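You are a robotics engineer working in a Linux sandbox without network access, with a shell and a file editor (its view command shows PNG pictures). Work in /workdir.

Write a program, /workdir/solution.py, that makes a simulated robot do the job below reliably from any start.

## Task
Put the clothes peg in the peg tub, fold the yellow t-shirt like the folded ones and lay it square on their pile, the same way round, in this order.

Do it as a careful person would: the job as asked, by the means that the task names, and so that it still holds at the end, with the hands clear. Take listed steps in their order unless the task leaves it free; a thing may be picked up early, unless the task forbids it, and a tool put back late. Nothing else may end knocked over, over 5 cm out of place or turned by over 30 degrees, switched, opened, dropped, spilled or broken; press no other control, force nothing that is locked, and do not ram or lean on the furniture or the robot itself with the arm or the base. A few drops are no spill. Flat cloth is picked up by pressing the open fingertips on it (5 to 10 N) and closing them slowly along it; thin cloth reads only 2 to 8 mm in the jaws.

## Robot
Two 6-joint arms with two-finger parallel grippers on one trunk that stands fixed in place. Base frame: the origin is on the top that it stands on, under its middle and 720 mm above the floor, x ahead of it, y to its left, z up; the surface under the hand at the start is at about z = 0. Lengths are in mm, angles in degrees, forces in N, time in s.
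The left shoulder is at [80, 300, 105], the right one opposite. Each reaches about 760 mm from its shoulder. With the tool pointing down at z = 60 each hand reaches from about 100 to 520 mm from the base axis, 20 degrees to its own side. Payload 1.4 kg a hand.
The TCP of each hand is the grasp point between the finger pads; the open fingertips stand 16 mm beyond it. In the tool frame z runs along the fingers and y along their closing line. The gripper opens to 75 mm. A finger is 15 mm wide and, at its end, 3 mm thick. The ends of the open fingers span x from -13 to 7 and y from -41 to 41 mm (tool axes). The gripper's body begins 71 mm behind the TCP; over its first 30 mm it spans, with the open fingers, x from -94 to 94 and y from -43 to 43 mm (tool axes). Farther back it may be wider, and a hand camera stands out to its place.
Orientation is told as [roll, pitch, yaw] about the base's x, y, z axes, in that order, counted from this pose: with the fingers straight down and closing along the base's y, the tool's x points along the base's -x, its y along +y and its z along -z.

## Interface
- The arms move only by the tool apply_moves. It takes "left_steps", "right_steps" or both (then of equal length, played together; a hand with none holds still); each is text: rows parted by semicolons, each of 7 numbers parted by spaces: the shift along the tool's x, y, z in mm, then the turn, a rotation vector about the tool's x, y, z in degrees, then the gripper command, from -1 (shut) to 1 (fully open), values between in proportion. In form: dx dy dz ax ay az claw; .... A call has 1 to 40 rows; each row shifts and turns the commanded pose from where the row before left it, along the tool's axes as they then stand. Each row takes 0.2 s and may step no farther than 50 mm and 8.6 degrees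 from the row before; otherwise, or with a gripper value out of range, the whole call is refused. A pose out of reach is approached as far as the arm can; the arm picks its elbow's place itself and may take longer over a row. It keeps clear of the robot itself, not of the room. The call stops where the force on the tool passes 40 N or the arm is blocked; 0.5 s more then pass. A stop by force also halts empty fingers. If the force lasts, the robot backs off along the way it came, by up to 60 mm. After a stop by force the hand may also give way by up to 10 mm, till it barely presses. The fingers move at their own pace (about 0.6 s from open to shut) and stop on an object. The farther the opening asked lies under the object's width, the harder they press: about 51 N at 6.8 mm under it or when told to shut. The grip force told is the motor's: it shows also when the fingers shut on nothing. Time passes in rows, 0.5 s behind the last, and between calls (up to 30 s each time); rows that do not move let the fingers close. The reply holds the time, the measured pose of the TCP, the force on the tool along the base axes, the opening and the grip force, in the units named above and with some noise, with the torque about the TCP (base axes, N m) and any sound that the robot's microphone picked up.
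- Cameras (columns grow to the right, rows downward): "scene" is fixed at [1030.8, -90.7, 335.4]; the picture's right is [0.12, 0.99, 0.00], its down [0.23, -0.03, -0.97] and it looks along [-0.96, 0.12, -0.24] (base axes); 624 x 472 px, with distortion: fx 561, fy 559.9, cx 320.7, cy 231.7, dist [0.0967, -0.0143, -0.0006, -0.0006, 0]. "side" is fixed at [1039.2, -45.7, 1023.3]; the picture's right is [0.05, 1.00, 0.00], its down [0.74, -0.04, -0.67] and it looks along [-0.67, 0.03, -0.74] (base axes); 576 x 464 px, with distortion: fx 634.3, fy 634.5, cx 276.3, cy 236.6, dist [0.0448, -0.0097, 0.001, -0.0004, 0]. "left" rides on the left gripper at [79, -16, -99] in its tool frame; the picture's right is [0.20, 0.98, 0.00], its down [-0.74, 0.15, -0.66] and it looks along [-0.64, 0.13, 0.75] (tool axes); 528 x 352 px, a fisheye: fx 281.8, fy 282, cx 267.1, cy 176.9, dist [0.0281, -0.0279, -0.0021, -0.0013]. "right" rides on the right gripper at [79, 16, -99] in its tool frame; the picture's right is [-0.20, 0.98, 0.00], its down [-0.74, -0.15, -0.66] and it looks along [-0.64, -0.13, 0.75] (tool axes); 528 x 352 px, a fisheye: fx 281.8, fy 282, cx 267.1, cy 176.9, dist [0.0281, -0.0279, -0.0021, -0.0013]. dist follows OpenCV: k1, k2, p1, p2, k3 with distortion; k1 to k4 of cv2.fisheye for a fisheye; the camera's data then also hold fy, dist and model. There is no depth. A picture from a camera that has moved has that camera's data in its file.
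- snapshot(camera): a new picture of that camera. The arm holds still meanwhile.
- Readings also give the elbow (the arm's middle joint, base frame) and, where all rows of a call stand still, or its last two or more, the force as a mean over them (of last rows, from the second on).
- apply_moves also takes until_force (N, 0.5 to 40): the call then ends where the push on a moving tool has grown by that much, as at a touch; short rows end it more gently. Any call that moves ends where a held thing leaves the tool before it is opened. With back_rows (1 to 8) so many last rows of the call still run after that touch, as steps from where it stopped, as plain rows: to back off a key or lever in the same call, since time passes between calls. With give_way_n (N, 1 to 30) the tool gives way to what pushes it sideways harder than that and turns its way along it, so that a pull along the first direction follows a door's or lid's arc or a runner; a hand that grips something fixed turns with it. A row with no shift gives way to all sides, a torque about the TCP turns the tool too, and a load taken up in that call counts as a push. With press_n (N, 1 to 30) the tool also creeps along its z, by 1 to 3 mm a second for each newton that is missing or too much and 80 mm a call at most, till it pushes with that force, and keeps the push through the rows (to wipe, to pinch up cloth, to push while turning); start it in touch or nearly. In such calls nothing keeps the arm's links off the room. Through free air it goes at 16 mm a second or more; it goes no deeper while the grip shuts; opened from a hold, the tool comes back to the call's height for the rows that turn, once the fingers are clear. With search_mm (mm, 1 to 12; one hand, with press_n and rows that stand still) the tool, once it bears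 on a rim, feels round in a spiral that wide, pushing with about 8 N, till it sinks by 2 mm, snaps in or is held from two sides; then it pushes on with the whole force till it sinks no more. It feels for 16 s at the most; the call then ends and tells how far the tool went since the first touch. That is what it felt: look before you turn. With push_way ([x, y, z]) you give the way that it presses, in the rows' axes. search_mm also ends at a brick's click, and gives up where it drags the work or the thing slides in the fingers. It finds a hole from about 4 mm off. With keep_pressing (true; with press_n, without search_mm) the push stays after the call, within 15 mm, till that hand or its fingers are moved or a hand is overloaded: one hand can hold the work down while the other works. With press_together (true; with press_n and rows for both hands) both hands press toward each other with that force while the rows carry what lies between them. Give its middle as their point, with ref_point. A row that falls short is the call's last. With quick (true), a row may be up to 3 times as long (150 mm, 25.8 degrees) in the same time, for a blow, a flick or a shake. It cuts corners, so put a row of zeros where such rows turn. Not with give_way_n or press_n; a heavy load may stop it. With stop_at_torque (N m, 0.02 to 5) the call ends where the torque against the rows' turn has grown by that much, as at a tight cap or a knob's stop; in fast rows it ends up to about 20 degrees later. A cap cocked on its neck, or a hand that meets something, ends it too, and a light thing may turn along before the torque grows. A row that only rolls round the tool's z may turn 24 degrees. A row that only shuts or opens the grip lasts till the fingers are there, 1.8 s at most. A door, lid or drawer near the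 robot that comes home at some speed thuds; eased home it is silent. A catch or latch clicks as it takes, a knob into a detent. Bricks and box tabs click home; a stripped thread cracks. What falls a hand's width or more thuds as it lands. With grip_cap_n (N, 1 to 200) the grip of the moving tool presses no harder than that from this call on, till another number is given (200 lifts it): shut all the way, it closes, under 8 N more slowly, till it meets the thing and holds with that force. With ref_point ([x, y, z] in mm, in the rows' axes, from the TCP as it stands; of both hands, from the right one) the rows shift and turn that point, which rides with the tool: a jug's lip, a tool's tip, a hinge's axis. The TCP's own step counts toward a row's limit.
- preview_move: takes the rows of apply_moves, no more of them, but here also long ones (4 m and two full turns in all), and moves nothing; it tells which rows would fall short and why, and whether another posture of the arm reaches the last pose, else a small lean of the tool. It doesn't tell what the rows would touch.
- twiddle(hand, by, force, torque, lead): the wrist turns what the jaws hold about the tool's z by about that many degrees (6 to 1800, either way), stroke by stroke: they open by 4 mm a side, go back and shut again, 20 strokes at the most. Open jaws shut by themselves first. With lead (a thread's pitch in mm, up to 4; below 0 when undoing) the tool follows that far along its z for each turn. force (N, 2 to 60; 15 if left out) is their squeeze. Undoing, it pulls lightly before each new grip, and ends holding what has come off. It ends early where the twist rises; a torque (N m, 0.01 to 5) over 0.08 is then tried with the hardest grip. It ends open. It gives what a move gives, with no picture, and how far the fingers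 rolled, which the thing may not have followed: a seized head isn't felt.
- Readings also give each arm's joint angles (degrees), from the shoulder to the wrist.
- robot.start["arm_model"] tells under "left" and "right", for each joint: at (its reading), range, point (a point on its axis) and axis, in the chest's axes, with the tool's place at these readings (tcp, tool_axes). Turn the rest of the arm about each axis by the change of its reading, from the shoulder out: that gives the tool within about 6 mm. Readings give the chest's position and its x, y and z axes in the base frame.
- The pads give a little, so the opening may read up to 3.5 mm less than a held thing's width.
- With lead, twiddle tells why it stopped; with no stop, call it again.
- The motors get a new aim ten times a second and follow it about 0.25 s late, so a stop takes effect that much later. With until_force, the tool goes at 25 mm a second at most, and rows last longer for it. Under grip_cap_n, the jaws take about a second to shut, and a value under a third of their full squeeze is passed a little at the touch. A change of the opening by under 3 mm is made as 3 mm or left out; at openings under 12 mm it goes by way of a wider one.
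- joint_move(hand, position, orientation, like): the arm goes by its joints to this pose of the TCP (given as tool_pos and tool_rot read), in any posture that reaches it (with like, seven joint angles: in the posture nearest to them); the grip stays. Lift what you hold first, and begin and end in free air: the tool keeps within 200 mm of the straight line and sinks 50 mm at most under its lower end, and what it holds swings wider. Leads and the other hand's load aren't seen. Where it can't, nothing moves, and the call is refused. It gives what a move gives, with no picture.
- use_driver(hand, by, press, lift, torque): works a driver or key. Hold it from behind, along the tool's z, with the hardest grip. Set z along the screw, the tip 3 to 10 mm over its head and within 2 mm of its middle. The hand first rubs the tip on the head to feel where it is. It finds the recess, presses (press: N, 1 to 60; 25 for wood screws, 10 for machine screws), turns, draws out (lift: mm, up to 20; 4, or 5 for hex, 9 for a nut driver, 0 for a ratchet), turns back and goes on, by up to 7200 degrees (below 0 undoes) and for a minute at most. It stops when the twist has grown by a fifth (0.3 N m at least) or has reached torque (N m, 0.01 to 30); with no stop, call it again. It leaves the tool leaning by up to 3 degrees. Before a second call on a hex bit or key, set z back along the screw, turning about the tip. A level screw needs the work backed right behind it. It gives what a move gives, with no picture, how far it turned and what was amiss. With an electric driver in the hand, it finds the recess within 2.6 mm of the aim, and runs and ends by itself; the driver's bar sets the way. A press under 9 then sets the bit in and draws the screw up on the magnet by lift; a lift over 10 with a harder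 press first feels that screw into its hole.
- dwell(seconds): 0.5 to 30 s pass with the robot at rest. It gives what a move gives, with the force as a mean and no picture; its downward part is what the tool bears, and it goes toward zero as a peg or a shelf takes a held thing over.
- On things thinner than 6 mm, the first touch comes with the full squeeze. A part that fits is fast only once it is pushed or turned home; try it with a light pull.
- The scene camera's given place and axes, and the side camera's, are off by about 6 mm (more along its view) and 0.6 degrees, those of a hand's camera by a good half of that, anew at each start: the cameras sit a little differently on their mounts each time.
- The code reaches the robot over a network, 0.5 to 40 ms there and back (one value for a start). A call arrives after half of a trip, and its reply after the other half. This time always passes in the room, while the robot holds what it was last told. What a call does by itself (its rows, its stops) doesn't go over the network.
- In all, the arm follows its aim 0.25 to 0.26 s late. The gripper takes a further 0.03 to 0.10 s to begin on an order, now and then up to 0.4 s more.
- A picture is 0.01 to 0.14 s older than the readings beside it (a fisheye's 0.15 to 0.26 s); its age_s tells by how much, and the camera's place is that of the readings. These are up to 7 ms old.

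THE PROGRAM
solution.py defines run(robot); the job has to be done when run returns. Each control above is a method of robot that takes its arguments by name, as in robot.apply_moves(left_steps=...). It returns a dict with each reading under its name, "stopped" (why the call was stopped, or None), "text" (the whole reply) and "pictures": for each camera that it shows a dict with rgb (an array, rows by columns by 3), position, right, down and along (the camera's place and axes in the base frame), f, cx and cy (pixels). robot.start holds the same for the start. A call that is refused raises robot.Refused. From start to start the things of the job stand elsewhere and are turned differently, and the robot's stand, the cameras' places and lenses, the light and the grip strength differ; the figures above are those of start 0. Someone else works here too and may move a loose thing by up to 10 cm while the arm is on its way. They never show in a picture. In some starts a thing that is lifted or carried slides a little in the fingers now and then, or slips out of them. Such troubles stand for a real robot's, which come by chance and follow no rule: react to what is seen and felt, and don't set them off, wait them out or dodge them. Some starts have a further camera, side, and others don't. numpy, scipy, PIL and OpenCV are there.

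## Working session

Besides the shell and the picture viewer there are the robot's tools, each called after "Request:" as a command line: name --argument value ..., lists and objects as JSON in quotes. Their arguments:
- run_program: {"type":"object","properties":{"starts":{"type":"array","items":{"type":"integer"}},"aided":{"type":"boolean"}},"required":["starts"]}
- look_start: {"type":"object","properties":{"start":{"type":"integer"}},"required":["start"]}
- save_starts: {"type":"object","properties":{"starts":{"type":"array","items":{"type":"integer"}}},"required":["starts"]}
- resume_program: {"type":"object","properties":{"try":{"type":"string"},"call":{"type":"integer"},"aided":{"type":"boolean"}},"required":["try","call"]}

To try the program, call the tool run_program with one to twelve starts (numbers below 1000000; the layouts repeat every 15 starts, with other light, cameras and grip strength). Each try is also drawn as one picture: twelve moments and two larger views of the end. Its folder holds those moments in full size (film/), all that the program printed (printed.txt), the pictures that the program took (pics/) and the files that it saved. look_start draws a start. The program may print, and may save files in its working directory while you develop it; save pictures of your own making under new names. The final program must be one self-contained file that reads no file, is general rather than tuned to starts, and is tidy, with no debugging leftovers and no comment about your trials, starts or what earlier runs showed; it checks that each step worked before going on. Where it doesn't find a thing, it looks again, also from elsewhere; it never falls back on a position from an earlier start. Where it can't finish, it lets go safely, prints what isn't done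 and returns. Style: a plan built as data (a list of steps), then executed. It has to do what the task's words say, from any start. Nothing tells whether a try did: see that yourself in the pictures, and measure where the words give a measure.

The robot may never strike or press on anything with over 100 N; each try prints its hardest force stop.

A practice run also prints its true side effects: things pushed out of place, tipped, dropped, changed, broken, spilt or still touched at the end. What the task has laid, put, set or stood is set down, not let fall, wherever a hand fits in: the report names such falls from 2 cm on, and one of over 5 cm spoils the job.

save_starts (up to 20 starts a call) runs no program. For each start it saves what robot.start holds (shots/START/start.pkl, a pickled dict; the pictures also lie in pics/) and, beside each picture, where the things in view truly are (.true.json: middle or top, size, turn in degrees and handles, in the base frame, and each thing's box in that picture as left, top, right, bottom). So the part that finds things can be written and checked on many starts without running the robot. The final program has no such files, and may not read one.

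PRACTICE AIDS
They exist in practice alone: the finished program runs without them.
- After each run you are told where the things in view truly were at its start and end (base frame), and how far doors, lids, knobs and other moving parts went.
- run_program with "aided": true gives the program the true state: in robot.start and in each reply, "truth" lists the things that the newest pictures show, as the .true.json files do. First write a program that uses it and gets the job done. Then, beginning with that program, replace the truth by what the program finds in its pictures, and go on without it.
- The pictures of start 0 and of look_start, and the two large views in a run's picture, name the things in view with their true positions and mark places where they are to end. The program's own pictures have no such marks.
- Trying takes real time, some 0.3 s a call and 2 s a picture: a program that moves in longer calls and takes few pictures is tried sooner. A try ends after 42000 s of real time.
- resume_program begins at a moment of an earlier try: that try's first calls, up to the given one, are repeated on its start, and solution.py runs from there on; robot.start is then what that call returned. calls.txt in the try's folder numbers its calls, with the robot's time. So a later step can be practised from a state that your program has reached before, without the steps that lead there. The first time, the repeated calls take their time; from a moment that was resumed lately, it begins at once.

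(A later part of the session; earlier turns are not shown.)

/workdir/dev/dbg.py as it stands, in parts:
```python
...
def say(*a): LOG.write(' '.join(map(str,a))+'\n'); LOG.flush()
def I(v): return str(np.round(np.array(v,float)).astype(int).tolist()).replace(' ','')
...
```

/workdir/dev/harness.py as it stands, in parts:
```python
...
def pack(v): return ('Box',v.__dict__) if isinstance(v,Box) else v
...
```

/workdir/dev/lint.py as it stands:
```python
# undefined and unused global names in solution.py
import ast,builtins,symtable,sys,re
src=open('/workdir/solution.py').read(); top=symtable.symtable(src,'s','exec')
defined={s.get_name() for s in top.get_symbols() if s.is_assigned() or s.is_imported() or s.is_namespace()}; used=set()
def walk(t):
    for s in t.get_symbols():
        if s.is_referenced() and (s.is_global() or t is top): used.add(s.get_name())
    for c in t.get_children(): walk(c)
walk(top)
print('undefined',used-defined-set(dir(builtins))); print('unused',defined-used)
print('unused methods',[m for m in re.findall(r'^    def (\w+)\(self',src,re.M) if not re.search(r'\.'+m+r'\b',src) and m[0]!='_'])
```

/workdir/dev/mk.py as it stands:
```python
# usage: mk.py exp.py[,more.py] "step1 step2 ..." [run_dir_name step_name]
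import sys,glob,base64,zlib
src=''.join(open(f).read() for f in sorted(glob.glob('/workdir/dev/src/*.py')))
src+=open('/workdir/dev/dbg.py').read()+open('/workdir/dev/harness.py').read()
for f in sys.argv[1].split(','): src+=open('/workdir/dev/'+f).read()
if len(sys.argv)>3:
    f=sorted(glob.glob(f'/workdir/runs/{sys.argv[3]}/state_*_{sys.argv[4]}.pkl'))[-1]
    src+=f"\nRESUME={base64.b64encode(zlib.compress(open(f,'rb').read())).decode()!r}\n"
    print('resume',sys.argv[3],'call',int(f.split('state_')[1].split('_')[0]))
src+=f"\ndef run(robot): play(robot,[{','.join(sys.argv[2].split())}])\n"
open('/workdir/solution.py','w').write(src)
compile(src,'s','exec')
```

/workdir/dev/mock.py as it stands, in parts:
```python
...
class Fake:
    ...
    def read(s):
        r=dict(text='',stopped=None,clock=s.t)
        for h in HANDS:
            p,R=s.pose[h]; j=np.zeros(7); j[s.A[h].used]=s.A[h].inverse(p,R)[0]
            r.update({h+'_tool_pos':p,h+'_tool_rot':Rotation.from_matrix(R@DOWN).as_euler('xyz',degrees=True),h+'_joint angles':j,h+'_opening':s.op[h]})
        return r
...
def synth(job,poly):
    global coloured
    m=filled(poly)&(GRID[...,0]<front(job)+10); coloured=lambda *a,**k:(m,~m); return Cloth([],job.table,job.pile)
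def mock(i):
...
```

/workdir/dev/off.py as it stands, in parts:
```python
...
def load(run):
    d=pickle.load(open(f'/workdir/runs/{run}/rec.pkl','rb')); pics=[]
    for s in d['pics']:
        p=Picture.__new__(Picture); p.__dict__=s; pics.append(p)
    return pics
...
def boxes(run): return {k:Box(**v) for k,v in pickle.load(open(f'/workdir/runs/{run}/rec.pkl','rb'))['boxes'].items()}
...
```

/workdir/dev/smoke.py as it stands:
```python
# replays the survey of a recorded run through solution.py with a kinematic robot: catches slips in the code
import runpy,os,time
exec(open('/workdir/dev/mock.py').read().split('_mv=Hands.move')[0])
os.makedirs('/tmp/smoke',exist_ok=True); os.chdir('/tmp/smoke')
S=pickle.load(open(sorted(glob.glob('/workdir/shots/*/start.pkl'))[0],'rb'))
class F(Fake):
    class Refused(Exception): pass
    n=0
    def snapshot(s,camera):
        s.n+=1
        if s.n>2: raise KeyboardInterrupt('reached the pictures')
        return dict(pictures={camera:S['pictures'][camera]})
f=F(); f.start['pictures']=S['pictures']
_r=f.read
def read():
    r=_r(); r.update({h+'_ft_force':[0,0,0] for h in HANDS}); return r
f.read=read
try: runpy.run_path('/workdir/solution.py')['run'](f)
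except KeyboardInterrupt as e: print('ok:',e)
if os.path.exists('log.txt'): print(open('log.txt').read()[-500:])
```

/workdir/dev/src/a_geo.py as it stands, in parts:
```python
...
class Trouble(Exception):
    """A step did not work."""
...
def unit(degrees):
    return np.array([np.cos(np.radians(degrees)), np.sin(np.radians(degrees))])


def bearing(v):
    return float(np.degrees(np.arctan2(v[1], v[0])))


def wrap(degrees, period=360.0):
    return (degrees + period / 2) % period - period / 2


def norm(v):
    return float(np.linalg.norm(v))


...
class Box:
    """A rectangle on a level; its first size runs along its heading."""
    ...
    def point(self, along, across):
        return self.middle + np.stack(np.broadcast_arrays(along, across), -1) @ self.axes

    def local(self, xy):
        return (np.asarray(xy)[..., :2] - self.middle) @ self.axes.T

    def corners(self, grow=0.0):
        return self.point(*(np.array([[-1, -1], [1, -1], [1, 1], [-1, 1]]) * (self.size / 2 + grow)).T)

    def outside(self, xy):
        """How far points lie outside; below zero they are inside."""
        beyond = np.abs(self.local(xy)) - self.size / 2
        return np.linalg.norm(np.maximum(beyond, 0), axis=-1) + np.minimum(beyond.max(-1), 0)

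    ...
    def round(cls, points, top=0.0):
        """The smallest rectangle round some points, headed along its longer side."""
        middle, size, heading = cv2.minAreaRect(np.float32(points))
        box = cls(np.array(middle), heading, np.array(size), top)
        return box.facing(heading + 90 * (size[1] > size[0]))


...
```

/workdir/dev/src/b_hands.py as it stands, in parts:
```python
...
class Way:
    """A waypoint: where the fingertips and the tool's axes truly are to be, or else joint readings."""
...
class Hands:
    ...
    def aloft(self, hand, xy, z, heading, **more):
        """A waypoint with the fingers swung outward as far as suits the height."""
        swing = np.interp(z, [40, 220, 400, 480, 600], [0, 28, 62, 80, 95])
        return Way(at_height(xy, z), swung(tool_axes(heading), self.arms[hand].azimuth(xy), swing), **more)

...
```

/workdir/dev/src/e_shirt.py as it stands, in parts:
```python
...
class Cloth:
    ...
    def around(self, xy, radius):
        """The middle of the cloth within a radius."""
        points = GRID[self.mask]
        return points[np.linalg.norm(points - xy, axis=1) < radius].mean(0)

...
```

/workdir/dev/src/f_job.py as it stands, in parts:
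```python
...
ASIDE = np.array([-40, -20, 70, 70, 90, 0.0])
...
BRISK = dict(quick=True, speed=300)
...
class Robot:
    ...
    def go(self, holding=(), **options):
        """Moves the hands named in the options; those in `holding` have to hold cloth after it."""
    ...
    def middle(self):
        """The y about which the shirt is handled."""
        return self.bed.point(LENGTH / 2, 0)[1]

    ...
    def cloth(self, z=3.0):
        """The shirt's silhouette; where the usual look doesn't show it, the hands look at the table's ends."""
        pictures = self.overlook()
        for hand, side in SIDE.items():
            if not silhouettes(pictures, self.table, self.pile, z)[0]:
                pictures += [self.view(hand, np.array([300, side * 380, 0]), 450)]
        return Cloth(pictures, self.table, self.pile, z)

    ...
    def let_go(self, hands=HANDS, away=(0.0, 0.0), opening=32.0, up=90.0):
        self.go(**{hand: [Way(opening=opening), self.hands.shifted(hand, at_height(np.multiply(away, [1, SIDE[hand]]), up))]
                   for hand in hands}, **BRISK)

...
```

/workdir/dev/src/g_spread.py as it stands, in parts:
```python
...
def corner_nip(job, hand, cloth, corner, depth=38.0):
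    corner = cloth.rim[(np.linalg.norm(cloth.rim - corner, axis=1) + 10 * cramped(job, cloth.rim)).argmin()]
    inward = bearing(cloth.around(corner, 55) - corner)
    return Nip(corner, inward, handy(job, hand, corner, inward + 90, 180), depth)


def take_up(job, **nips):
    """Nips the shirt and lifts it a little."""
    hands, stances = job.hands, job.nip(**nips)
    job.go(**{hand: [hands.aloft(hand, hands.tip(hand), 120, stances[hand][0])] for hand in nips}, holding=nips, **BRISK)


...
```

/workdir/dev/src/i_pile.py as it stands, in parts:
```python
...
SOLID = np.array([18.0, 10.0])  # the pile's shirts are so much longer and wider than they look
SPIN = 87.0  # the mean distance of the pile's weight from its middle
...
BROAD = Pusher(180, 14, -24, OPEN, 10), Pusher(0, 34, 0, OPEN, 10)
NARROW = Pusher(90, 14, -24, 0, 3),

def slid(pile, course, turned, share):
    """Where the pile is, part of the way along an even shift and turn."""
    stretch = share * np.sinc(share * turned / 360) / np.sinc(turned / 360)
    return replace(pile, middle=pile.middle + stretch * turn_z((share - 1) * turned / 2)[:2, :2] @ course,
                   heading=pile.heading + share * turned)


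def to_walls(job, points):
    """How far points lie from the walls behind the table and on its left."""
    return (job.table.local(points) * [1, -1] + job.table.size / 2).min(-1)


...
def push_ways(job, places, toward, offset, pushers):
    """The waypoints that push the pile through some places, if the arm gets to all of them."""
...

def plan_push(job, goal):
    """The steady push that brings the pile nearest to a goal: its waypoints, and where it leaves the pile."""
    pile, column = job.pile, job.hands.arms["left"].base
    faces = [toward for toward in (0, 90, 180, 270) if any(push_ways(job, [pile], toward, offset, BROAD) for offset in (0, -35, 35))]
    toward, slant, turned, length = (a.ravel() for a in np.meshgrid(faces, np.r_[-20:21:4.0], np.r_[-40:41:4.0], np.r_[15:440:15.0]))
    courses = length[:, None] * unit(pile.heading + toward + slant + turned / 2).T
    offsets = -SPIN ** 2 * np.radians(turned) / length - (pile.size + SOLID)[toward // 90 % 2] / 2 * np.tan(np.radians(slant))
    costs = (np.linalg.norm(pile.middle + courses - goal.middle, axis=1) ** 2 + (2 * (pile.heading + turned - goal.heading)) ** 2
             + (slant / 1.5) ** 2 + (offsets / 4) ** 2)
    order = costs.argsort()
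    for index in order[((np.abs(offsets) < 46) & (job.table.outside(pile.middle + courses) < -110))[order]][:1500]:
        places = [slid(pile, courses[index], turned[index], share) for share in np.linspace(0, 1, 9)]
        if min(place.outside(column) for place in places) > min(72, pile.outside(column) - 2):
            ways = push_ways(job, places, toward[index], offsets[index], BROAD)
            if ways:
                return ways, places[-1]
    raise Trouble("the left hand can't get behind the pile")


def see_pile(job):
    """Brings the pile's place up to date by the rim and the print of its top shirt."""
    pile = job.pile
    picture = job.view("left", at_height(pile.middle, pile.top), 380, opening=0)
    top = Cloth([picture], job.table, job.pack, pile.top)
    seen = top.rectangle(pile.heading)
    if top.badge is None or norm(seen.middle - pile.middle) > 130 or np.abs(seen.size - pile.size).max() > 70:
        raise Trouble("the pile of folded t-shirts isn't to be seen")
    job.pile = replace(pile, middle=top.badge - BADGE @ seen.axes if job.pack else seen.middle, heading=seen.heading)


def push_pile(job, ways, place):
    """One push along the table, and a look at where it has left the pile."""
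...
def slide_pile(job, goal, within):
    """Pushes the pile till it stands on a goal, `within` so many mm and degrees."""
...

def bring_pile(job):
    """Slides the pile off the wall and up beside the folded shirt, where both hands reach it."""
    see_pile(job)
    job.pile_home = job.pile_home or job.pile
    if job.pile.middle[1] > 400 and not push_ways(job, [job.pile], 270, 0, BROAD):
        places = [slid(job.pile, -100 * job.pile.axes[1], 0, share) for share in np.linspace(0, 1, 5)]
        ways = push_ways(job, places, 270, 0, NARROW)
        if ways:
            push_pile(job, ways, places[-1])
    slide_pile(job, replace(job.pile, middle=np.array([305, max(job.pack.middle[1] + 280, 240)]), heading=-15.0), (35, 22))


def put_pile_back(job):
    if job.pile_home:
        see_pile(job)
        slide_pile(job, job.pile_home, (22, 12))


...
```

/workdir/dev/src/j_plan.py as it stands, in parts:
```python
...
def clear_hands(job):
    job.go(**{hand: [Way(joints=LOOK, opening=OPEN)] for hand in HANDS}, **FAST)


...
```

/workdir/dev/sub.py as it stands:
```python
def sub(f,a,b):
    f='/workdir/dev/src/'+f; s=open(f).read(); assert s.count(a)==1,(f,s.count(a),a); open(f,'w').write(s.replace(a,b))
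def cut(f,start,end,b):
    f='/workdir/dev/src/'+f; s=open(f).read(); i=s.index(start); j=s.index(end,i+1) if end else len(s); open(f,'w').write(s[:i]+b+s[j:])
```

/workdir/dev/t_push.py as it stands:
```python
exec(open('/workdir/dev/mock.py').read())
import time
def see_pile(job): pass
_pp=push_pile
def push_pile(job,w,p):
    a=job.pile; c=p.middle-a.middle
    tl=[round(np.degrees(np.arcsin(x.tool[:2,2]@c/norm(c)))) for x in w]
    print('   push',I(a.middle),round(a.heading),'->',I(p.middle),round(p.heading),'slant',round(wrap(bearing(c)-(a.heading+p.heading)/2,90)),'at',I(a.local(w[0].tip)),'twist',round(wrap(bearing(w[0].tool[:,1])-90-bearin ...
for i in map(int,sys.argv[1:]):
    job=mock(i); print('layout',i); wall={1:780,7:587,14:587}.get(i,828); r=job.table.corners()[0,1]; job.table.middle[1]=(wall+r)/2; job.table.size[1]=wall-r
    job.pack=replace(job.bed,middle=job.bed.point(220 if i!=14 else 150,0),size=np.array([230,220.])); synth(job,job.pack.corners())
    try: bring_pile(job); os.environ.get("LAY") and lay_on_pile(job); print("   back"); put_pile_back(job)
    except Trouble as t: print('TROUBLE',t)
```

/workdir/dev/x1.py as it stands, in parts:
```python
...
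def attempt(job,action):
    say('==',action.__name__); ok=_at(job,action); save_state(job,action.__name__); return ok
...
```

```bash
cd /workdir; python3 - <<'E'
import sys; sys.path.insert(0,'dev')
from sub import *
cut('i_pile.py','def slid(','def to_walls','')
cut('i_pile.py','def plan_push(','def see_pile','''def plan_push(job, goal):
    """The steady push that brings the pile nearest to a goal: its waypoints, and where it leaves the pile."""
    pile, column, share = job.pile, job.hands.arms["left"].base, np.linspace(0, 1, 9)[:, None]
    faces = [toward for toward in (0, 90, 180, 270) if any(push_ways(job, [pile], toward, offset, BROAD) for offset in (0, -35, 35))]
    toward, slant, turned, length = (a.ravel() for a in np.meshgrid(faces, np.r_[-20:21:4.0], np.r_[-40:41:4.0], np.r_[15:440:15.0]))
    offsets = -SPIN ** 2 * np.radians(turned) / length - (pile.size + SOLID)[toward // 90 % 2] / 2 * np.tan(np.radians(slant))
    headings = pile.heading + share * turned
    middles = pile.middle + (share * length * np.sinc(share * turned / 360) * unit(toward + slant + (pile.heading + headings) / 2)).transpose(1, 2, 0)
    beyond = [np.abs(((column - middles) * unit(headings.T + 90 * axis).T).sum(-1)) - pile.size[axis] / 2 for axis in (0, 1)]
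    clear = np.hypot(*np.maximum(beyond, 0)).min(0) > min(72, pile.outside(column) - 2)
    order = np.argsort(np.linalg.norm(middles[-1] - goal.middle, axis=1) ** 2 + (2 * (headings[-1] - goal.heading)) ** 2
                       + (slant / 1.5) ** 2 + (offsets / 4) ** 2)
    for index in order[(clear & (np.abs(offsets) < 46) & (job.table.outside(middles[-1]) < -110))[order]][:500]:
        places = [replace(pile, middle=middle, heading=heading) for middle, heading in zip(middles[:, index], headings[:, index])]
        ways = push_ways(job, places, toward[index], offsets[index], BROAD)
        if ways:
            return ways, places[-1]
    raise Trouble("the left hand can't get behind the pile")


''')
cut('i_pile.py','def bring_pile(','def put_pile_back','''def bring_pile(job):
    """Slides the pile off the wall, past the arm's column and up beside the folded shirt, where both hands reach it."""
    see_pile(job)
    job.pile_home = job.pile_home or job.pile
    if job.pile.middle[1] > 400 and not push_ways(job, [job.pile], 270, 0, BROAD):
        places = [replace(job.pile, middle=job.pile.point(0, across)) for across in np.r_[0:-101:-25]]
        ways = push_ways(job, places, 270, 0, NARROW)
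        if ways:
            push_pile(job, ways, places[-1])
    y = job.pile.middle[1]
    if y > 400 and job.pile.point(0, 300 - y)[0] < 230:
        push_pile(job, *plan_push(job, replace(job.pile, middle=np.array([315, y - 30]), heading=-5.0)))
    slide_pile(job, replace(job.pile, middle=np.array([305, max(job.pack.middle[1] + 275, 240)]), heading=-15.0), (35, 20))


''')
E
time ANG=25 timeout 550 python3 dev/t_push.py 0 2 3 4 8 9 10 13 2>&1 | cut -c1-170 | tail -90
```

```text
layout 0
   push [222, 584] 11 -> [303, 282] -13 slant 16 at [-21, 161] twist 180 tilt -14 13 12
   back
   push [303, 282] -13 -> [222, 584] 11 slant 16 at [41, -132] twist 180 tilt 12 14 14
layout 2
   push [237, 533] -20 -> [321, 502] -4 slant -8 at [-147, -6] twist -180 tilt 14 14 13
   push [321, 502] -4 -> [306, 278] -12 slant 4 at [-3, 139] twist -180 tilt 6 14 14
   back
   push [306, 278] -12 -> [259, 544] -8 slant 20 at [41, -132] twist 180 tilt 13 13 13
   push [259, 544] -8 -> [229, 543] -20 slant 16 at [149, -18] twist 180 tilt 12 13 13
layout 3
   push [198, 532] -5 -> [315, 505] -5 slant -8 at [-147, 17] twist -180 tilt 14 14 14
   push [315, 505] -5 -> [303, 281] -17 slant 8 at [-8, 139] twist 180 tilt 6 14 14
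   back
   push [303, 281] -17 -> [230, 552] 15 slant 16 at [46, -131] twist 180 tilt 12 14 14
   push [230, 552] 15 -> [189, 536] -5 slant 16 at [155, -23] twist 180 tilt 6 13 13
layout 4
   push [244, 624] -30 -> [194, 537] -30 slant 0 at [0, 142] twist 90 tilt -4 12 14
   push_pile margin 3 jump 31
   push [194, 537] -30 -> [310, 509] -6 slant 4 at [-147, -35] twist 180 tilt 13 14 14
   push [310, 509] -6 -> [301, 269] -14 slant 8 at [-11, 139] twist 180 tilt 6 14 14
   back
   push [301, 269] -14 -> [264, 627] -14 slant 20 at [39, -156] twist 0 tilt 9 32 32
   push_pile margin 4 jump 32
   push [264, 627] -14 -> [234, 631] -26 slant 12 at [151, -27] twist 180 tilt 10 14 13
layout 8
   push [264, 559] -25 -> [317, 532] -5 slant -12 at [-147, -18] twist -180 tilt 14 14 13
   push [317, 532] -5 -> [304, 278] -17 slant 8 at [-9, 145] twist 180 tilt 0 14 14
   back
   push [304, 278] -17 -> [279, 562] -13 slant 20 at [41, -147] twist 0 tilt 17 32 32
   push_pile margin 3 jump 37
   push [279, 562] -13 -> [264, 562] -21 slant 16 at [149, -35] twist 180 tilt 12 13 13
layout 9
   push [301, 643] -17 -> [272, 547] -17 slant 0 at [0, 159] twist 90 tilt -18 4 4
   push [272, 547] -17 -> [312, 527] -5 slant -16 at [-147, 0] twist -180 tilt 14 13 13
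   push [312, 527] -5 -> [307, 272] -13 slant 8 at [-11, 143] twist 180 tilt 2 14 14
   back
   push [307, 272] -13 -> [301, 647] -17 slant 16 at [29, -156] twist 0 tilt 10 32 32
   push_pile margin 4 jump 31
layout 10
   push [177, 630] -3 -> [172, 530] -3 slant 0 at [0, 156] twist 90 tilt -16 14 14
   push_pile margin 3 jump 31
   push [172, 530] -3 -> [319, 502] -3 slant -8 at [-159, 17] twist -180 tilt 2 14 14
   push [319, 502] -3 -> [299, 278] -15 slant 4 at [0, 139] twist -180 tilt 6 14 14
   back
   push [299, 278] -15 -> [199, 653] 5 slant 20 at [46, -149] twist 0 tilt 14 32 33
   push_pile margin 4 jump 36
   push [199, 653] 5 -> [170, 644] -3 slant 16 at [163, 0] twist 180 tilt -2 10 11
layout 13
   push [345, 590] 19 -> [361, 282] -21 slant 4 at [9, 174] twist -180 tilt -23 14 13
   push [361, 282] -21 -> [301, 287] -13 slant 12 at [163, 44] twist 180 tilt -2 8 8
   back
   push [301, 287] -13 -> [350, 594] 19 slant -12 at [-9, -132] twist 180 tilt 14 13 12
real	0m8.242s
user	0m7.890s
sys	0m0.272s
```

```bash
cd /workdir; cat > dev/x3.py <<'E'
def print(*a): say('P:',*[str(x)[:130] for x in a])
def slabs(): return ' '.join(f"{I(THINGS[k]['centre'][:2])}{THINGS[k]['yaw']-90:.0f}" for k in sorted(THINGS) if k.startswith('folded'))
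_pp=push_pile
def push_pile(job,w,p):
    a=job.pile; c=p.middle-a.middle
    tl=[round(np.degrees(np.arcsin(x.tool[:2,2]@c/norm(c)))) for x in w]
    say('PUSH',I(a.middle),round(a.heading),'->',I(p.middle),round(p.heading),'sl',round(wrap(bearing(c)-(a.heading+p.heading)/2,90)),'at',I(a.local(w[0].tip)),'tw',round(wrap(bearing(w[0].tool[:,1])-90-bearing(c))/90)*90,'tilt',tl[0],tl[len(tl)//2],tl[-1]); _pp(job,w,p)
_sp=see_pile
def see_pile(job):
    try: _sp(job)
    finally: p=job.pile; say('SEEN',I(p.middle),round(p.heading),'true',slabs())
def pushes(job):
    c=job.cloth(); h=job.hands
    take_up(job,left=corner_nip(job,'left',c,c.around(c.rim.mean(0),90)+[60,0]))
    job.go(left=[h.aloft('left',xy,z,-30) for xy,z in (((330,150),450),((300,-120),450),((300,-120),120))],right=[Way(joints=ASIDE),Way(),Way()],**BRISK); job.let_go(['left'],opening=60)
    c=job.cloth(); job.pack=Box.round(c.rim,20); job.pack.middle[1]=min(job.pack.middle[1],5)
    say('==',I(job.pack.corners())); attempt(job,bring_pile); job.pack=None
    say('== back'); attempt(job,put_pile_back)
    clear_hands(job)
E
python3 dev/mk.py x3.py "look_round find_the_pile pushes"; python3 dev/smoke.py 2>&1 | tail -5; python3 dev/lint.py | tail -3
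```

```text
    ~~~~~~~~~~~~~~~~~~^^^^^^^^^^^^^^^^^^^^^^^^^^^^^^^^^^^^^^^^^^^^^^^^^^^^^^^^^^^^^^^^^
cv2.error: OpenCV(4.12.0) /io/opencv/modules/imgproc/src/drawing.cpp:2404: error: (-215:Assertion failed) points.checkVector(2, CV_32S) >= 0 in function 'fillConvexPoly'



undefined set()
unused {'CL', 'cKDTree', 'run'}
unused methods ['on_level']
```

Request:
run_program --starts '[15,17,18,19,22,23,24,25,28]' --aided true

```text
start 15: the program ran to its end; ended at 51 s after 37 calls; force stops 0; side effects: none; picture: runs/058_start15/film.png
truly, at the start (base frame, mm): clothes peg middle [438.0, -93.0, 9.0], turned 17.0 degrees; tub top [285.0, -222.0, 4.0], turned 76.0 degrees; yellow t-shirt middle [300.0, 235.0, 26.0], its own corners (two of the hem, then the upper outer ends) [[351.0, 266.0, 6.0], [332.0, 216.0, 2.0], [285.0, 267.0, 1.0], [324.0, 91.0, 7.0]], the middle of its top edge [266.0, 191.0, 2.0], 21% lying open; peg tub middle [285.0, -222.0, 25.0], turned 76.0 degrees; price sign middle [363.0, -535.0, 48.0], turned 90.0 degrees; coin plate middle [415.0, -535.0, 38.0], turned 90.0 degrees; parts block middle [383.0, -535.0, 24.0], turned 90.0 degrees; centre rod middle [310.0, -535.0, 70.0], turned 90.0 degrees; chute plate middle [475.0, -535.0, 35.0], turned 90.0 degrees; dosing wheel middle [213.0, -535.0, 21.0], turned 90.0 degrees; folded yellow t-shirt middle [216.0, 572.0, 31.0], turned 102.0 degrees; folded yellow t-shirt middle [222.0, 584.0, 52.0], turned 101.0 degrees; folded yellow t-shirt middle [220.0, 579.0, 10.0], turned 99.0 degrees; coin box middle [392.0, -661.0, 51.0], turned 105.0 degrees; domed lid middle [248.0, -665.0, 24.0], turned 90.0 degrees
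truly, at the end (base frame, mm): clothes peg middle [438.0, -93.0, 9.0], turned 17.0 degrees; tub top [285.0, -222.0, 4.0], turned 76.0 degrees; yellow t-shirt middle [300.0, 235.0, 26.0], its own corners (two of the hem, then the upper outer ends) [[351.0, 266.0, 6.0], [332.0, 216.0, 2.0], [285.0, 267.0, 1.0], [324.0, 91.0, 7.0]], the middle of its top edge [266.0, 191.0, 2.0], 21% lying open; peg tub middle [285.0, -222.0, 25.0], turned 76.0 degrees; centre rod middle [310.0, -535.0, 70.0], turned 90.0 degrees; price sign middle [363.0, -535.0, 48.0], turned 90.0 degrees
truly, parts that move: window handle turns from 0 (shut) to 90 (open) degrees: 0 at the start, 0 to 0 on the way, 0 at the end

start 17: the program ran to its end; ended at 41 s after 33 calls; force stops 0; side effects: none; picture: runs/058_start17/film.png
truly, at the start (base frame, mm): clothes peg middle [441.0, -139.0, 9.0], turned -84.0 degrees; tub top [193.0, -6.0, 4.0], turned 173.0 degrees; yellow t-shirt middle [290.0, 246.0, 26.0], its own corners (two of the hem, then the upper outer ends) [[342.0, 276.0, 6.0], [322.0, 226.0, 2.0], [276.0, 278.0, 1.0], [310.0, 102.0, 7.0]], the middle of its top edge [255.0, 203.0, 2.0], 20% lying open; price sign middle [363.0, -535.0, 48.0], turned 90.0 degrees; coin plate middle [415.0, -535.0, 38.0], turned 90.0 degrees; parts block middle [383.0, -535.0, 24.0], turned 90.0 degrees; chute plate middle [475.0, -535.0, 35.0], turned 90.0 degrees; centre rod middle [310.0, -535.0, 70.0], turned 90.0 degrees; folded yellow t-shirt middle [237.0, 533.0, 52.0], turned 70.0 degrees; folded yellow t-shirt middle [232.0, 532.0, 31.0], turned 71.0 degrees; folded yellow t-shirt middle [239.0, 534.0, 10.0], turned 68.0 degrees; dosing wheel middle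 [213.0, -535.0, 21.0], turned 90.0 degrees; peg tub middle [193.0, -6.0, 25.0], turned 173.0 degrees; coin box middle [392.0, -661.0, 51.0], turned 105.0 degrees; domed lid middle [248.0, -665.0, 24.0], turned 90.0 degrees
truly, at the end (base frame, mm): clothes peg middle [441.0, -139.0, 9.0], turned -84.0 degrees; tub top [193.0, -6.0, 4.0], turned 173.0 degrees; yellow t-shirt middle [290.0, 246.0, 26.0], its own corners (two of the hem, then the upper outer ends) [[342.0, 276.0, 6.0], [322.0, 226.0, 2.0], [276.0, 278.0, 1.0], [310.0, 102.0, 7.0]], the middle of its top edge [255.0, 203.0, 2.0], 20% lying open; peg tub middle [193.0, -6.0, 25.0], turned 173.0 degrees; centre rod middle [310.0, -535.0, 70.0], turned 90.0 degrees; price sign middle [363.0, -535.0, 48.0], turned 90.0 degrees
truly, parts that move: window handle turns from 0 (shut) to 90 (open) degrees: 0 at the start, 0 to 0 on the way, 0 at the end

start 18: the program ran to its end; ended at 40 s after 33 calls; force stops 0; side effects: none; picture: runs/058_start18/film.png
truly, at the start (base frame, mm): clothes peg middle [292.0, -249.0, 9.0], turned -141.0 degrees; tub top [304.0, -72.0, 4.0], turned 103.0 degrees; yellow t-shirt middle [313.0, 272.0, 26.0], its own corners (two of the hem, then the upper outer ends) [[365.0, 302.0, 6.0], [345.0, 252.0, 2.0], [300.0, 304.0, 1.0], [333.0, 128.0, 7.0]], the middle of its top edge [278.0, 229.0, 2.0], 20% lying open; price sign middle [363.0, -535.0, 48.0], turned 90.0 degrees; coin plate middle [415.0, -535.0, 38.0], turned 90.0 degrees; parts block middle [383.0, -535.0, 24.0], turned 90.0 degrees; chute plate middle [475.0, -535.0, 35.0], turned 90.0 degrees; centre rod middle [310.0, -535.0, 70.0], turned 90.0 degrees; peg tub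 middle [304.0, -72.0, 25.0], turned 103.0 degrees; folded yellow t-shirt middle [198.0, 532.0, 52.0], turned 85.0 degrees; folded yellow t-shirt middle [194.0, 530.0, 31.0], turned 86.0 degrees; dosing wheel middle [213.0, -535.0, 21.0], turned 90.0 degrees; folded yellow t-shirt middle [200.0, 538.0, 10.0], turned 83.0 degrees; coin box middle [392.0, -661.0, 51.0], turned 105.0 degrees; domed lid middle [248.0, -665.0, 24.0], turned 90.0 degrees
truly, at the end (base frame, mm): clothes peg middle [292.0, -249.0, 9.0], turned -141.0 degrees; tub top [304.0, -72.0, 4.0], turned 103.0 degrees; yellow t-shirt middle [313.0, 272.0, 26.0], its own corners (two of the hem, then the upper outer ends) [[365.0, 302.0, 6.0], [345.0, 252.0, 2.0], [300.0, 304.0, 1.0], [333.0, 128.0, 7.0]], the middle of its top edge [278.0, 229.0, 2.0], 20% lying open; peg tub middle [304.0, -72.0, 25.0], turned 103.0 degrees; centre rod middle [310.0, -535.0, 70.0], turned 90.0 degrees; price sign middle [363.0, -535.0, 48.0], turned 90.0 degrees
truly, parts that move: window handle turns from 0 (shut) to 90 (open) degrees: 0 at the start, 0 to 0 on the way, 0 at the end

start 19: the program ran to its end; ended at 43 s after 33 calls; force stops 0; side effects: none; picture: runs/058_start19/film.png
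truly, at the start (base frame, mm): clothes peg middle [330.0, -42.0, 9.0], turned 71.0 degrees; tub top [459.0, -180.0, 4.0], turned 176.0 degrees; yellow t-shirt middle [303.0, 218.0, 26.0], its own corners (two of the hem, then the upper outer ends) [[353.0, 251.0, 6.0], [335.0, 200.0, 2.0], [287.0, 249.0, 1.0], [331.0, 75.0, 7.0]], the middle of its top edge [270.0, 173.0, 2.0], 20% lying open; peg tub middle [459.0, -180.0, 25.0], turned 176.0 degrees; price sign middle [363.0, -535.0, 48.0], turned 90.0 degrees; coin plate middle [415.0, -535.0, 38.0], turned 90.0 degrees; parts block middle [383.0, -535.0, 24.0], turned 90.0 degrees; chute plate middle [475.0, -535.0, 35.0], turned 90.0 degrees; centre rod middle [310.0, -535.0, 70.0], turned 90.0 degrees; dosing wheel middle [213.0, -535.0, 21.0], turned 90.0 degrees; folded yellow t-shirt middle [244.0, 624.0, 52.0], turned 60.0 degrees; folded yellow t-shirt middle [238.0, 619.0, 31.0], turned 61.0 degrees; coin box middle [392.0, -661.0, 51.0], turned 105.0 degrees; folded yellow t-shirt middle [246.0, 622.0, 10.0], turned 58.0 degrees; domed lid middle [248.0, -665.0, 24.0], turned 90.0 degrees
truly, at the end (base frame, mm): clothes peg middle [330.0, -42.0, 9.0], turned 71.0 degrees; tub top [459.0, -180.0, 4.0], turned 176.0 degrees; yellow t-shirt middle [303.0, 218.0, 26.0], its own corners (two of the hem, then the upper outer ends) [[353.0, 251.0, 6.0], [335.0, 200.0, 2.0], [287.0, 249.0, 1.0], [331.0, 75.0, 7.0]], the middle of its top edge [270.0, 173.0, 2.0], 20% lying open; peg tub middle [459.0, -180.0, 25.0], turned 176.0 degrees; centre rod middle [310.0, -535.0, 70.0], turned 90.0 degrees; price sign middle [363.0, -535.0, 48.0], turned 90.0 degrees
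truly, parts that move: window handle turns from 0 (shut) to 90 (open) degrees: 0 at the start, 0 to 0 on the way, 0 at the end

start 22: the program ran to its end; ended at 40 s after 33 calls; force stops 0; side effects: none; picture: runs/058_start22/film.png
truly, at the start (base frame, mm): clothes peg middle [348.0, -465.0, 9.0], turned -73.0 degrees; tub top [266.0, -316.0, 4.0], turned 75.0 degrees; yellow t-shirt middle [206.0, -28.0, 26.0], its own corners (two of the hem, then the upper outer ends) [[264.0, -13.0, 6.0], [231.0, -56.0, 2.0], [201.0, 6.0, 1.0], [188.0, -173.0, 7.0]], the middle of its top edge [161.0, -61.0, 2.0], 20% lying open; folded yellow t-shirt middle [285.0, 341.0, 52.0], turned 65.0 degrees; folded yellow t-shirt middle [280.0, 337.0, 31.0], turned 66.0 degrees; folded yellow t-shirt middle [287.0, 339.0, 10.0], turned 64.0 degrees; centre rod middle [260.0, -785.0, 70.0], turned 90.0 degrees; dosing wheel middle [163.0, -785.0, 21.0], turned 90.0 degrees; parts block middle [333.0, -785.0, 24.0], turned 90.0 degrees; chute plate middle [425.0, -785.0, 35.0], turned 90.0 degrees; domed lid middle [198.0, -915.0, 24.0], turned 90.0 degrees; peg tub middle [266.0, -316.0, 25.0], turned 75.0 degrees; coin box middle [342.0, -911.0, 51.0], turned 105.0 degrees
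truly, at the end (base frame, mm): clothes peg middle [348.0, -465.0, 9.0], turned -73.0 degrees; tub top [266.0, -316.0, 4.0], turned 75.0 degrees; yellow t-shirt middle [206.0, -28.0, 26.0], its own corners (two of the hem, then the upper outer ends) [[264.0, -13.0, 6.0], [231.0, -56.0, 2.0], [201.0, 6.0, 1.0], [188.0, -173.0, 7.0]], the middle of its top edge [161.0, -61.0, 2.0], 20% lying open; folded yellow t-shirt middle [285.0, 341.0, 52.0], turned 65.0 degrees; peg tub middle [266.0, -316.0, 25.0], turned 75.0 degrees; folded yellow t-shirt middle [280.0, 337.0, 31.0], turned 66.0 degrees; folded yellow t-shirt middle [287.0, 339.0, 10.0], turned 64.0 degrees
truly, parts that move: window handle turns from 0 (shut) to 90 (open) degrees: 0 at the start, 0 to 0 on the way, 0 at the end

start 23: the program ran to its end; ended at 40 s after 33 calls; force stops 0; side effects: none; picture: runs/058_start23/film.png
truly, at the start (base frame, mm): clothes peg middle [486.0, -260.0, 9.0], turned 110.0 degrees; tub top [327.0, -165.0, 4.0], turned 27.0 degrees; yellow t-shirt middle [279.0, 263.0, 26.0], its own corners (two of the hem, then the upper outer ends) [[337.0, 276.0, 6.0], [303.0, 234.0, 2.0], [275.0, 297.0, 1.0], [254.0, 119.0, 7.0]], the middle of its top edge [232.0, 232.0, 2.0], 21% lying open; peg tub middle [327.0, -165.0, 25.0], turned 27.0 degrees; price sign middle [363.0, -535.0, 48.0], turned 90.0 degrees; coin plate middle [415.0, -535.0, 38.0], turned 90.0 degrees; parts block middle [383.0, -535.0, 24.0], turned 90.0 degrees; chute plate middle [475.0, -535.0, 35.0], turned 90.0 degrees; centre rod middle [310.0, -535.0, 70.0], turned 90.0 degrees; folded yellow t-shirt middle [264.0, 559.0, 52.0], turned 65.0 degrees; folded yellow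 t-shirt middle [259.0, 555.0, 31.0], turned 67.0 degrees; folded yellow t-shirt middle [266.0, 557.0, 10.0], turned 64.0 degrees; dosing wheel middle [213.0, -535.0, 21.0], turned 90.0 degrees; coin box middle [392.0, -661.0, 51.0], turned 105.0 degrees
truly, at the end (base frame, mm): clothes peg middle [486.0, -260.0, 9.0], turned 110.0 degrees; tub top [327.0, -165.0, 4.0], turned 27.0 degrees; yellow t-shirt middle [279.0, 263.0, 26.0], its own corners (two of the hem, then the upper outer ends) [[337.0, 276.0, 6.0], [303.0, 234.0, 2.0], [275.0, 297.0, 1.0], [254.0, 119.0, 7.0]], the middle of its top edge [232.0, 232.0, 2.0], 21% lying open; peg tub middle [327.0, -165.0, 25.0], turned 27.0 degrees; centre rod middle [310.0, -535.0, 70.0], turned 90.0 degrees; price sign middle [363.0, -535.0, 48.0], turned 90.0 degrees
truly, parts that move: window handle turns from 0 (shut) to 90 (open) degrees: 0 at the start, 0 to 0 on the way, 0 at the end

start 24: the program ran to its end; ended at 40 s after 33 calls; force stops 0; side effects: none; picture: runs/058_start24/film.png
truly, at the start (base frame, mm): clothes peg middle [426.0, -77.0, 9.0], turned 175.0 degrees; tub top [290.0, -122.0, 4.0], turned 69.0 degrees; yellow t-shirt middle [203.0, 168.0, 26.0], its own corners (two of the hem, then the upper outer ends) [[249.0, 207.0, 6.0], [238.0, 154.0, 2.0], [184.0, 197.0, 1.0], [248.0, 29.0, 7.0]], the middle of its top edge [176.0, 120.0, 2.0], 20% lying open; peg tub middle [290.0, -122.0, 25.0], turned 69.0 degrees; price sign middle [363.0, -535.0, 48.0], turned 90.0 degrees; coin plate middle [415.0, -535.0, 38.0], turned 90.0 degrees; parts block middle [383.0, -535.0, 24.0], turned 90.0 degrees; chute plate middle [475.0, -535.0, 35.0], turned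 90.0 degrees; centre rod middle [310.0, -535.0, 70.0], turned 90.0 degrees; dosing wheel middle [213.0, -535.0, 21.0], turned 90.0 degrees; folded yellow t-shirt middle [295.0, 644.0, 31.0], turned 75.0 degrees; folded yellow t-shirt middle [301.0, 643.0, 52.0], turned 73.0 degrees; folded yellow t-shirt middle [302.0, 647.0, 10.0], turned 72.0 degrees; coin box middle [392.0, -661.0, 51.0], turned 105.0 degrees; domed lid middle [248.0, -665.0, 24.0], turned 90.0 degrees
truly, at the end (base frame, mm): clothes peg middle [426.0, -77.0, 9.0], turned 175.0 degrees; tub top [290.0, -122.0, 4.0], turned 69.0 degrees; yellow t-shirt middle [203.0, 168.0, 26.0], its own corners (two of the hem, then the upper outer ends) [[249.0, 207.0, 6.0], [238.0, 154.0, 2.0], [184.0, 197.0, 1.0], [248.0, 29.0, 7.0]], the middle of its top edge [176.0, 120.0, 2.0], 20% lying open; peg tub middle [290.0, -122.0, 25.0], turned 69.0 degrees; centre rod middle [310.0, -535.0, 70.0], turned 90.0 degrees; price sign middle [363.0, -535.0, 48.0], turned 90.0 degrees

start 25: the program ran to its end; ended at 40 s after 33 calls; force stops 0; side effects: none; picture: runs/058_start25/film.png
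truly, at the start (base frame, mm): clothes peg middle [374.0, -14.0, 9.0], turned 114.0 degrees; tub top [228.0, -201.0, 4.0], turned 34.0 degrees; yellow t-shirt middle [216.0, 217.0, 26.0], its own corners (two of the hem, then the upper outer ends) [[264.0, 251.0, 6.0], [249.0, 200.0, 2.0], [199.0, 247.0, 1.0], [250.0, 75.0, 7.0]], the middle of its top edge [185.0, 170.0, 2.0], 20% lying open; peg tub middle [228.0, -201.0, 25.0], turned 34.0 degrees; chute plate middle [375.0, -535.0, 35.0], turned 90.0 degrees; coin plate middle [315.0, -535.0, 38.0], turned 90.0 degrees; parts block middle [283.0, -535.0, 24.0], turned 90.0 degrees; price sign middle [263.0, -535.0, 48.0], turned 90.0 degrees; centre rod middle [210.0, -535.0, 70.0], turned 90.0 degrees; dosing wheel middle [113.0, -535.0, 21.0], turned 90.0 degrees; coin box middle [292.0, -661.0, 51.0], turned 105.0 degrees; folded yellow t-shirt middle [173.0, 626.0, 31.0], turned 88.0 degrees; folded yellow t-shirt middle [177.0, 630.0, 52.0], turned 87.0 degrees; folded yellow t-shirt middle [179.0, 634.0, 10.0], turned 86.0 degrees
truly, at the end (base frame, mm): clothes peg middle [374.0, -14.0, 9.0], turned 114.0 degrees; tub top [228.0, -201.0, 4.0], turned 34.0 degrees; yellow t-shirt middle [216.0, 217.0, 26.0], its own corners (two of the hem, then the upper outer ends) [[264.0, 251.0, 6.0], [249.0, 200.0, 2.0], [199.0, 247.0, 1.0], [250.0, 75.0, 7.0]], the middle of its top edge [185.0, 170.0, 2.0], 20% lying open; peg tub middle [228.0, -201.0, 25.0], turned 34.0 degrees; price sign middle [263.0, -535.0, 48.0], turned 90.0 degrees

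start 28: the program ran to its end; ended at 41 s after 33 calls; force stops 0; side effects: none; picture: runs/058_start28/film.png
truly, at the start (base frame, mm): clothes peg middle [417.0, -224.0, 9.0], turned -88.0 degrees; tub top [357.0, -58.0, 4.0], turned 11.0 degrees; yellow t-shirt middle [217.0, 256.0, 26.0], its own corners (two of the hem, then the upper outer ends) [[265.0, 293.0, 6.0], [251.0, 241.0, 2.0], [199.0, 286.0, 1.0], [257.0, 116.0, 7.0]], the middle of its top edge [189.0, 209.0, 2.0], 20% lying open; price sign middle [363.0, -535.0, 48.0], turned 90.0 degrees; coin plate middle [415.0, -535.0, 38.0], turned 90.0 degrees; parts block middle [383.0, -535.0, 24.0], turned 90.0 degrees; centre rod middle [310.0, -535.0, 70.0], turned 90.0 degrees; peg tub middle [357.0, -58.0, 25.0], turned 11.0 degrees; chute plate middle [475.0, -535.0, 35.0], turned 90.0 degrees; folded yellow t-shirt middle [341.0, 583.0, 31.0], turned 110.0 degrees; folded yellow t-shirt middle [345.0, 590.0, 52.0], turned 109.0 degrees; folded yellow t-shirt middle [343.0, 588.0, 10.0], turned 108.0 degrees; dosing wheel middle [213.0, -535.0, 21.0], turned 90.0 degrees; coin box middle [392.0, -661.0, 51.0], turned 105.0 degrees
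truly, at the end (base frame, mm): clothes peg middle [417.0, -224.0, 9.0], turned -88.0 degrees; tub top [357.0, -58.0, 4.0], turned 11.0 degrees; yellow t-shirt middle [217.0, 256.0, 26.0], its own corners (two of the hem, then the upper outer ends) [[265.0, 293.0, 6.0], [251.0, 241.0, 2.0], [199.0, 286.0, 1.0], [257.0, 116.0, 7.0]], the middle of its top edge [189.0, 209.0, 2.0], 20% lying open; peg tub middle [357.0, -58.0, 25.0], turned 11.0 degrees; centre rod middle [310.0, -535.0, 70.0], turned 90.0 degrees; price sign middle [363.0, -535.0, 48.0], turned 90.0 degrees
truly, parts that move: window handle turns from 0 (shut) to 90 (open) degrees: 0 at the start, 0 to 0 on the way, 0 at the end
```

```bash
cd /workdir; for s in 15 17 18 19 22 23 24 25 28; do echo "--- $s"; grep -E '^(PUSH|SEEN|P:|== back|FAILED|[A-Za-z]*Error|Trouble)|(stopp|leant|reach)' runs/058_start$s/log.txt | cut -c1-170 ; done
```

```text
--- 15
FAILED ^^^^^^^^^^^^^^^^^^^^^^^^^^^^^^^^^^^
AttributeError: 'NoneType' object has no attribute 'outside'
--- 17
FAILED ^^^^^^^^^^^^^^^^^^^^^^^^^^^^^^^^^^^
AttributeError: 'NoneType' object has no attribute 'outside'
--- 18
FAILED ^^^^^^^^^^^^^^^^^^^^^^^^^^^^^^^^^^^
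AttributeError: 'NoneType' object has no attribute 'outside'
--- 19
FAILED ^^^^^^^^^^^^^^^^^^^^^^^^^^^^^^^^^^^
AttributeError: 'NoneType' object has no attribute 'outside'
--- 22
FAILED ^^^^^^^^^^^^^^^^^^^^^^^^^^^^^^^^^^^
AttributeError: 'NoneType' object has no attribute 'outside'
--- 23
FAILED ^^^^^^^^^^^^^^^^^^^^^^^^^^^^^^^^^^^
AttributeError: 'NoneType' object has no attribute 'outside'
--- 24
FAILED ^^^^^^^^^^^^^^^^^^^^^^^^^^^^^^^^^^^
AttributeError: 'NoneType' object has no attribute 'outside'
--- 25
FAILED ^^^^^^^^^^^^^^^^^^^^^^^^^^^^^^^^^^^
AttributeError: 'NoneType' object has no attribute 'outside'
--- 28
FAILED ^^^^^^^^^^^^^^^^^^^^^^^^^^^^^^^^^^^
AttributeError: 'NoneType' object has no attribute 'outside'
```

```bash
cd /workdir; sed -i 's/^    c=job.cloth(); h=job.hands/    job.tub=Box(np.array([480,-300.]),0,np.array([100.,100])); c=job.cloth(); h=job.hands/' dev/x3.py
cat > /tmp/t.py <<'E'
exec(open('/workdir/dev/mock.py').read())
import builtins
say=builtins.print; THINGS={}
def see_pile(job): pass
exec(open('/workdir/dev/x3.py').read())
ANG=40
job=mock(3); synth(job,Box(np.array([300,250.]),0,np.array([200.,200])).corners()); pushes(job)
E
python3 /tmp/t.py 2>&1 | tail -22 | cut -c1-150
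cat > /tmp/t2.py <<'E'
exec(open('/workdir/dev/off.py').read())
class J: pass
for run,k in (('057_start15',19),('057_start25',-1),('057_start25',21),('057_start28',-1),('057_start17',-1)):
    P=load(run); j=J(); B=boxes(run); j.table=B['table']; t=P[k].truth['folded yellow t-shirt2']; j.pile=Box(np.array(t['centre'][:2])+20,t['yaw']-85,np.array([226,210.]),55); j.view=lambda *a,**kw:P[k]
    s=P[k].truth['yellow t-shirt']; j.pack=Box(np.array(s['centre'][:2]),0,np.array([200.,220]),40)
    try: see_pile(j); print(run,I(j.pile.middle),round(j.pile.heading,1),t['centre'],t['yaw']-90)
    except Trouble as e: print(run,e)
E
python3 /tmp/t2.py; python3 dev/mk.py x3.py "look_round find_the_pile pushes"
```

```text
== [[400, -95], [400, 105], [200, 105], [200, -95]]
SEEN [198, 532] -5 true 
PUSH [198, 532] -5 -> [315, 505] -5 sl -8 at [-147, 17] tw -180 tilt 14 14 14
SEEN [315, 505] -5 true 
PUSH [315, 505] -5 -> [303, 281] -17 sl 8 at [-8, 141] tw 180 tilt 4 14 14
SEEN [303, 281] -17 true 
== back
SEEN [303, 281] -17 true 
PUSH [303, 281] -17 -> [230, 552] 15 sl 16 at [46, -131] tw 180 tilt 12 14 14
SEEN [230, 552] 15 true 
PUSH [230, 552] 15 -> [189, 536] -5 sl 16 at [155, -23] tw 180 tilt 6 13 13
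SEEN [189, 536] -5 true 
057_start15 [222, 582] 7.4 [222.0, 584.0, 52.0] 11.0
057_start25 [125, 610] 2.4 [123.0, 603.0, 52.0] 4.0
057_start25 [269, 617] 10.7 [265.0, 613.0, 52.0] 7.0
057_start28 [336, 578] 11.1 [331.0, 585.0, 52.0] 12.0
057_start17 the pile of folded t-shirts isn't to be seen
```

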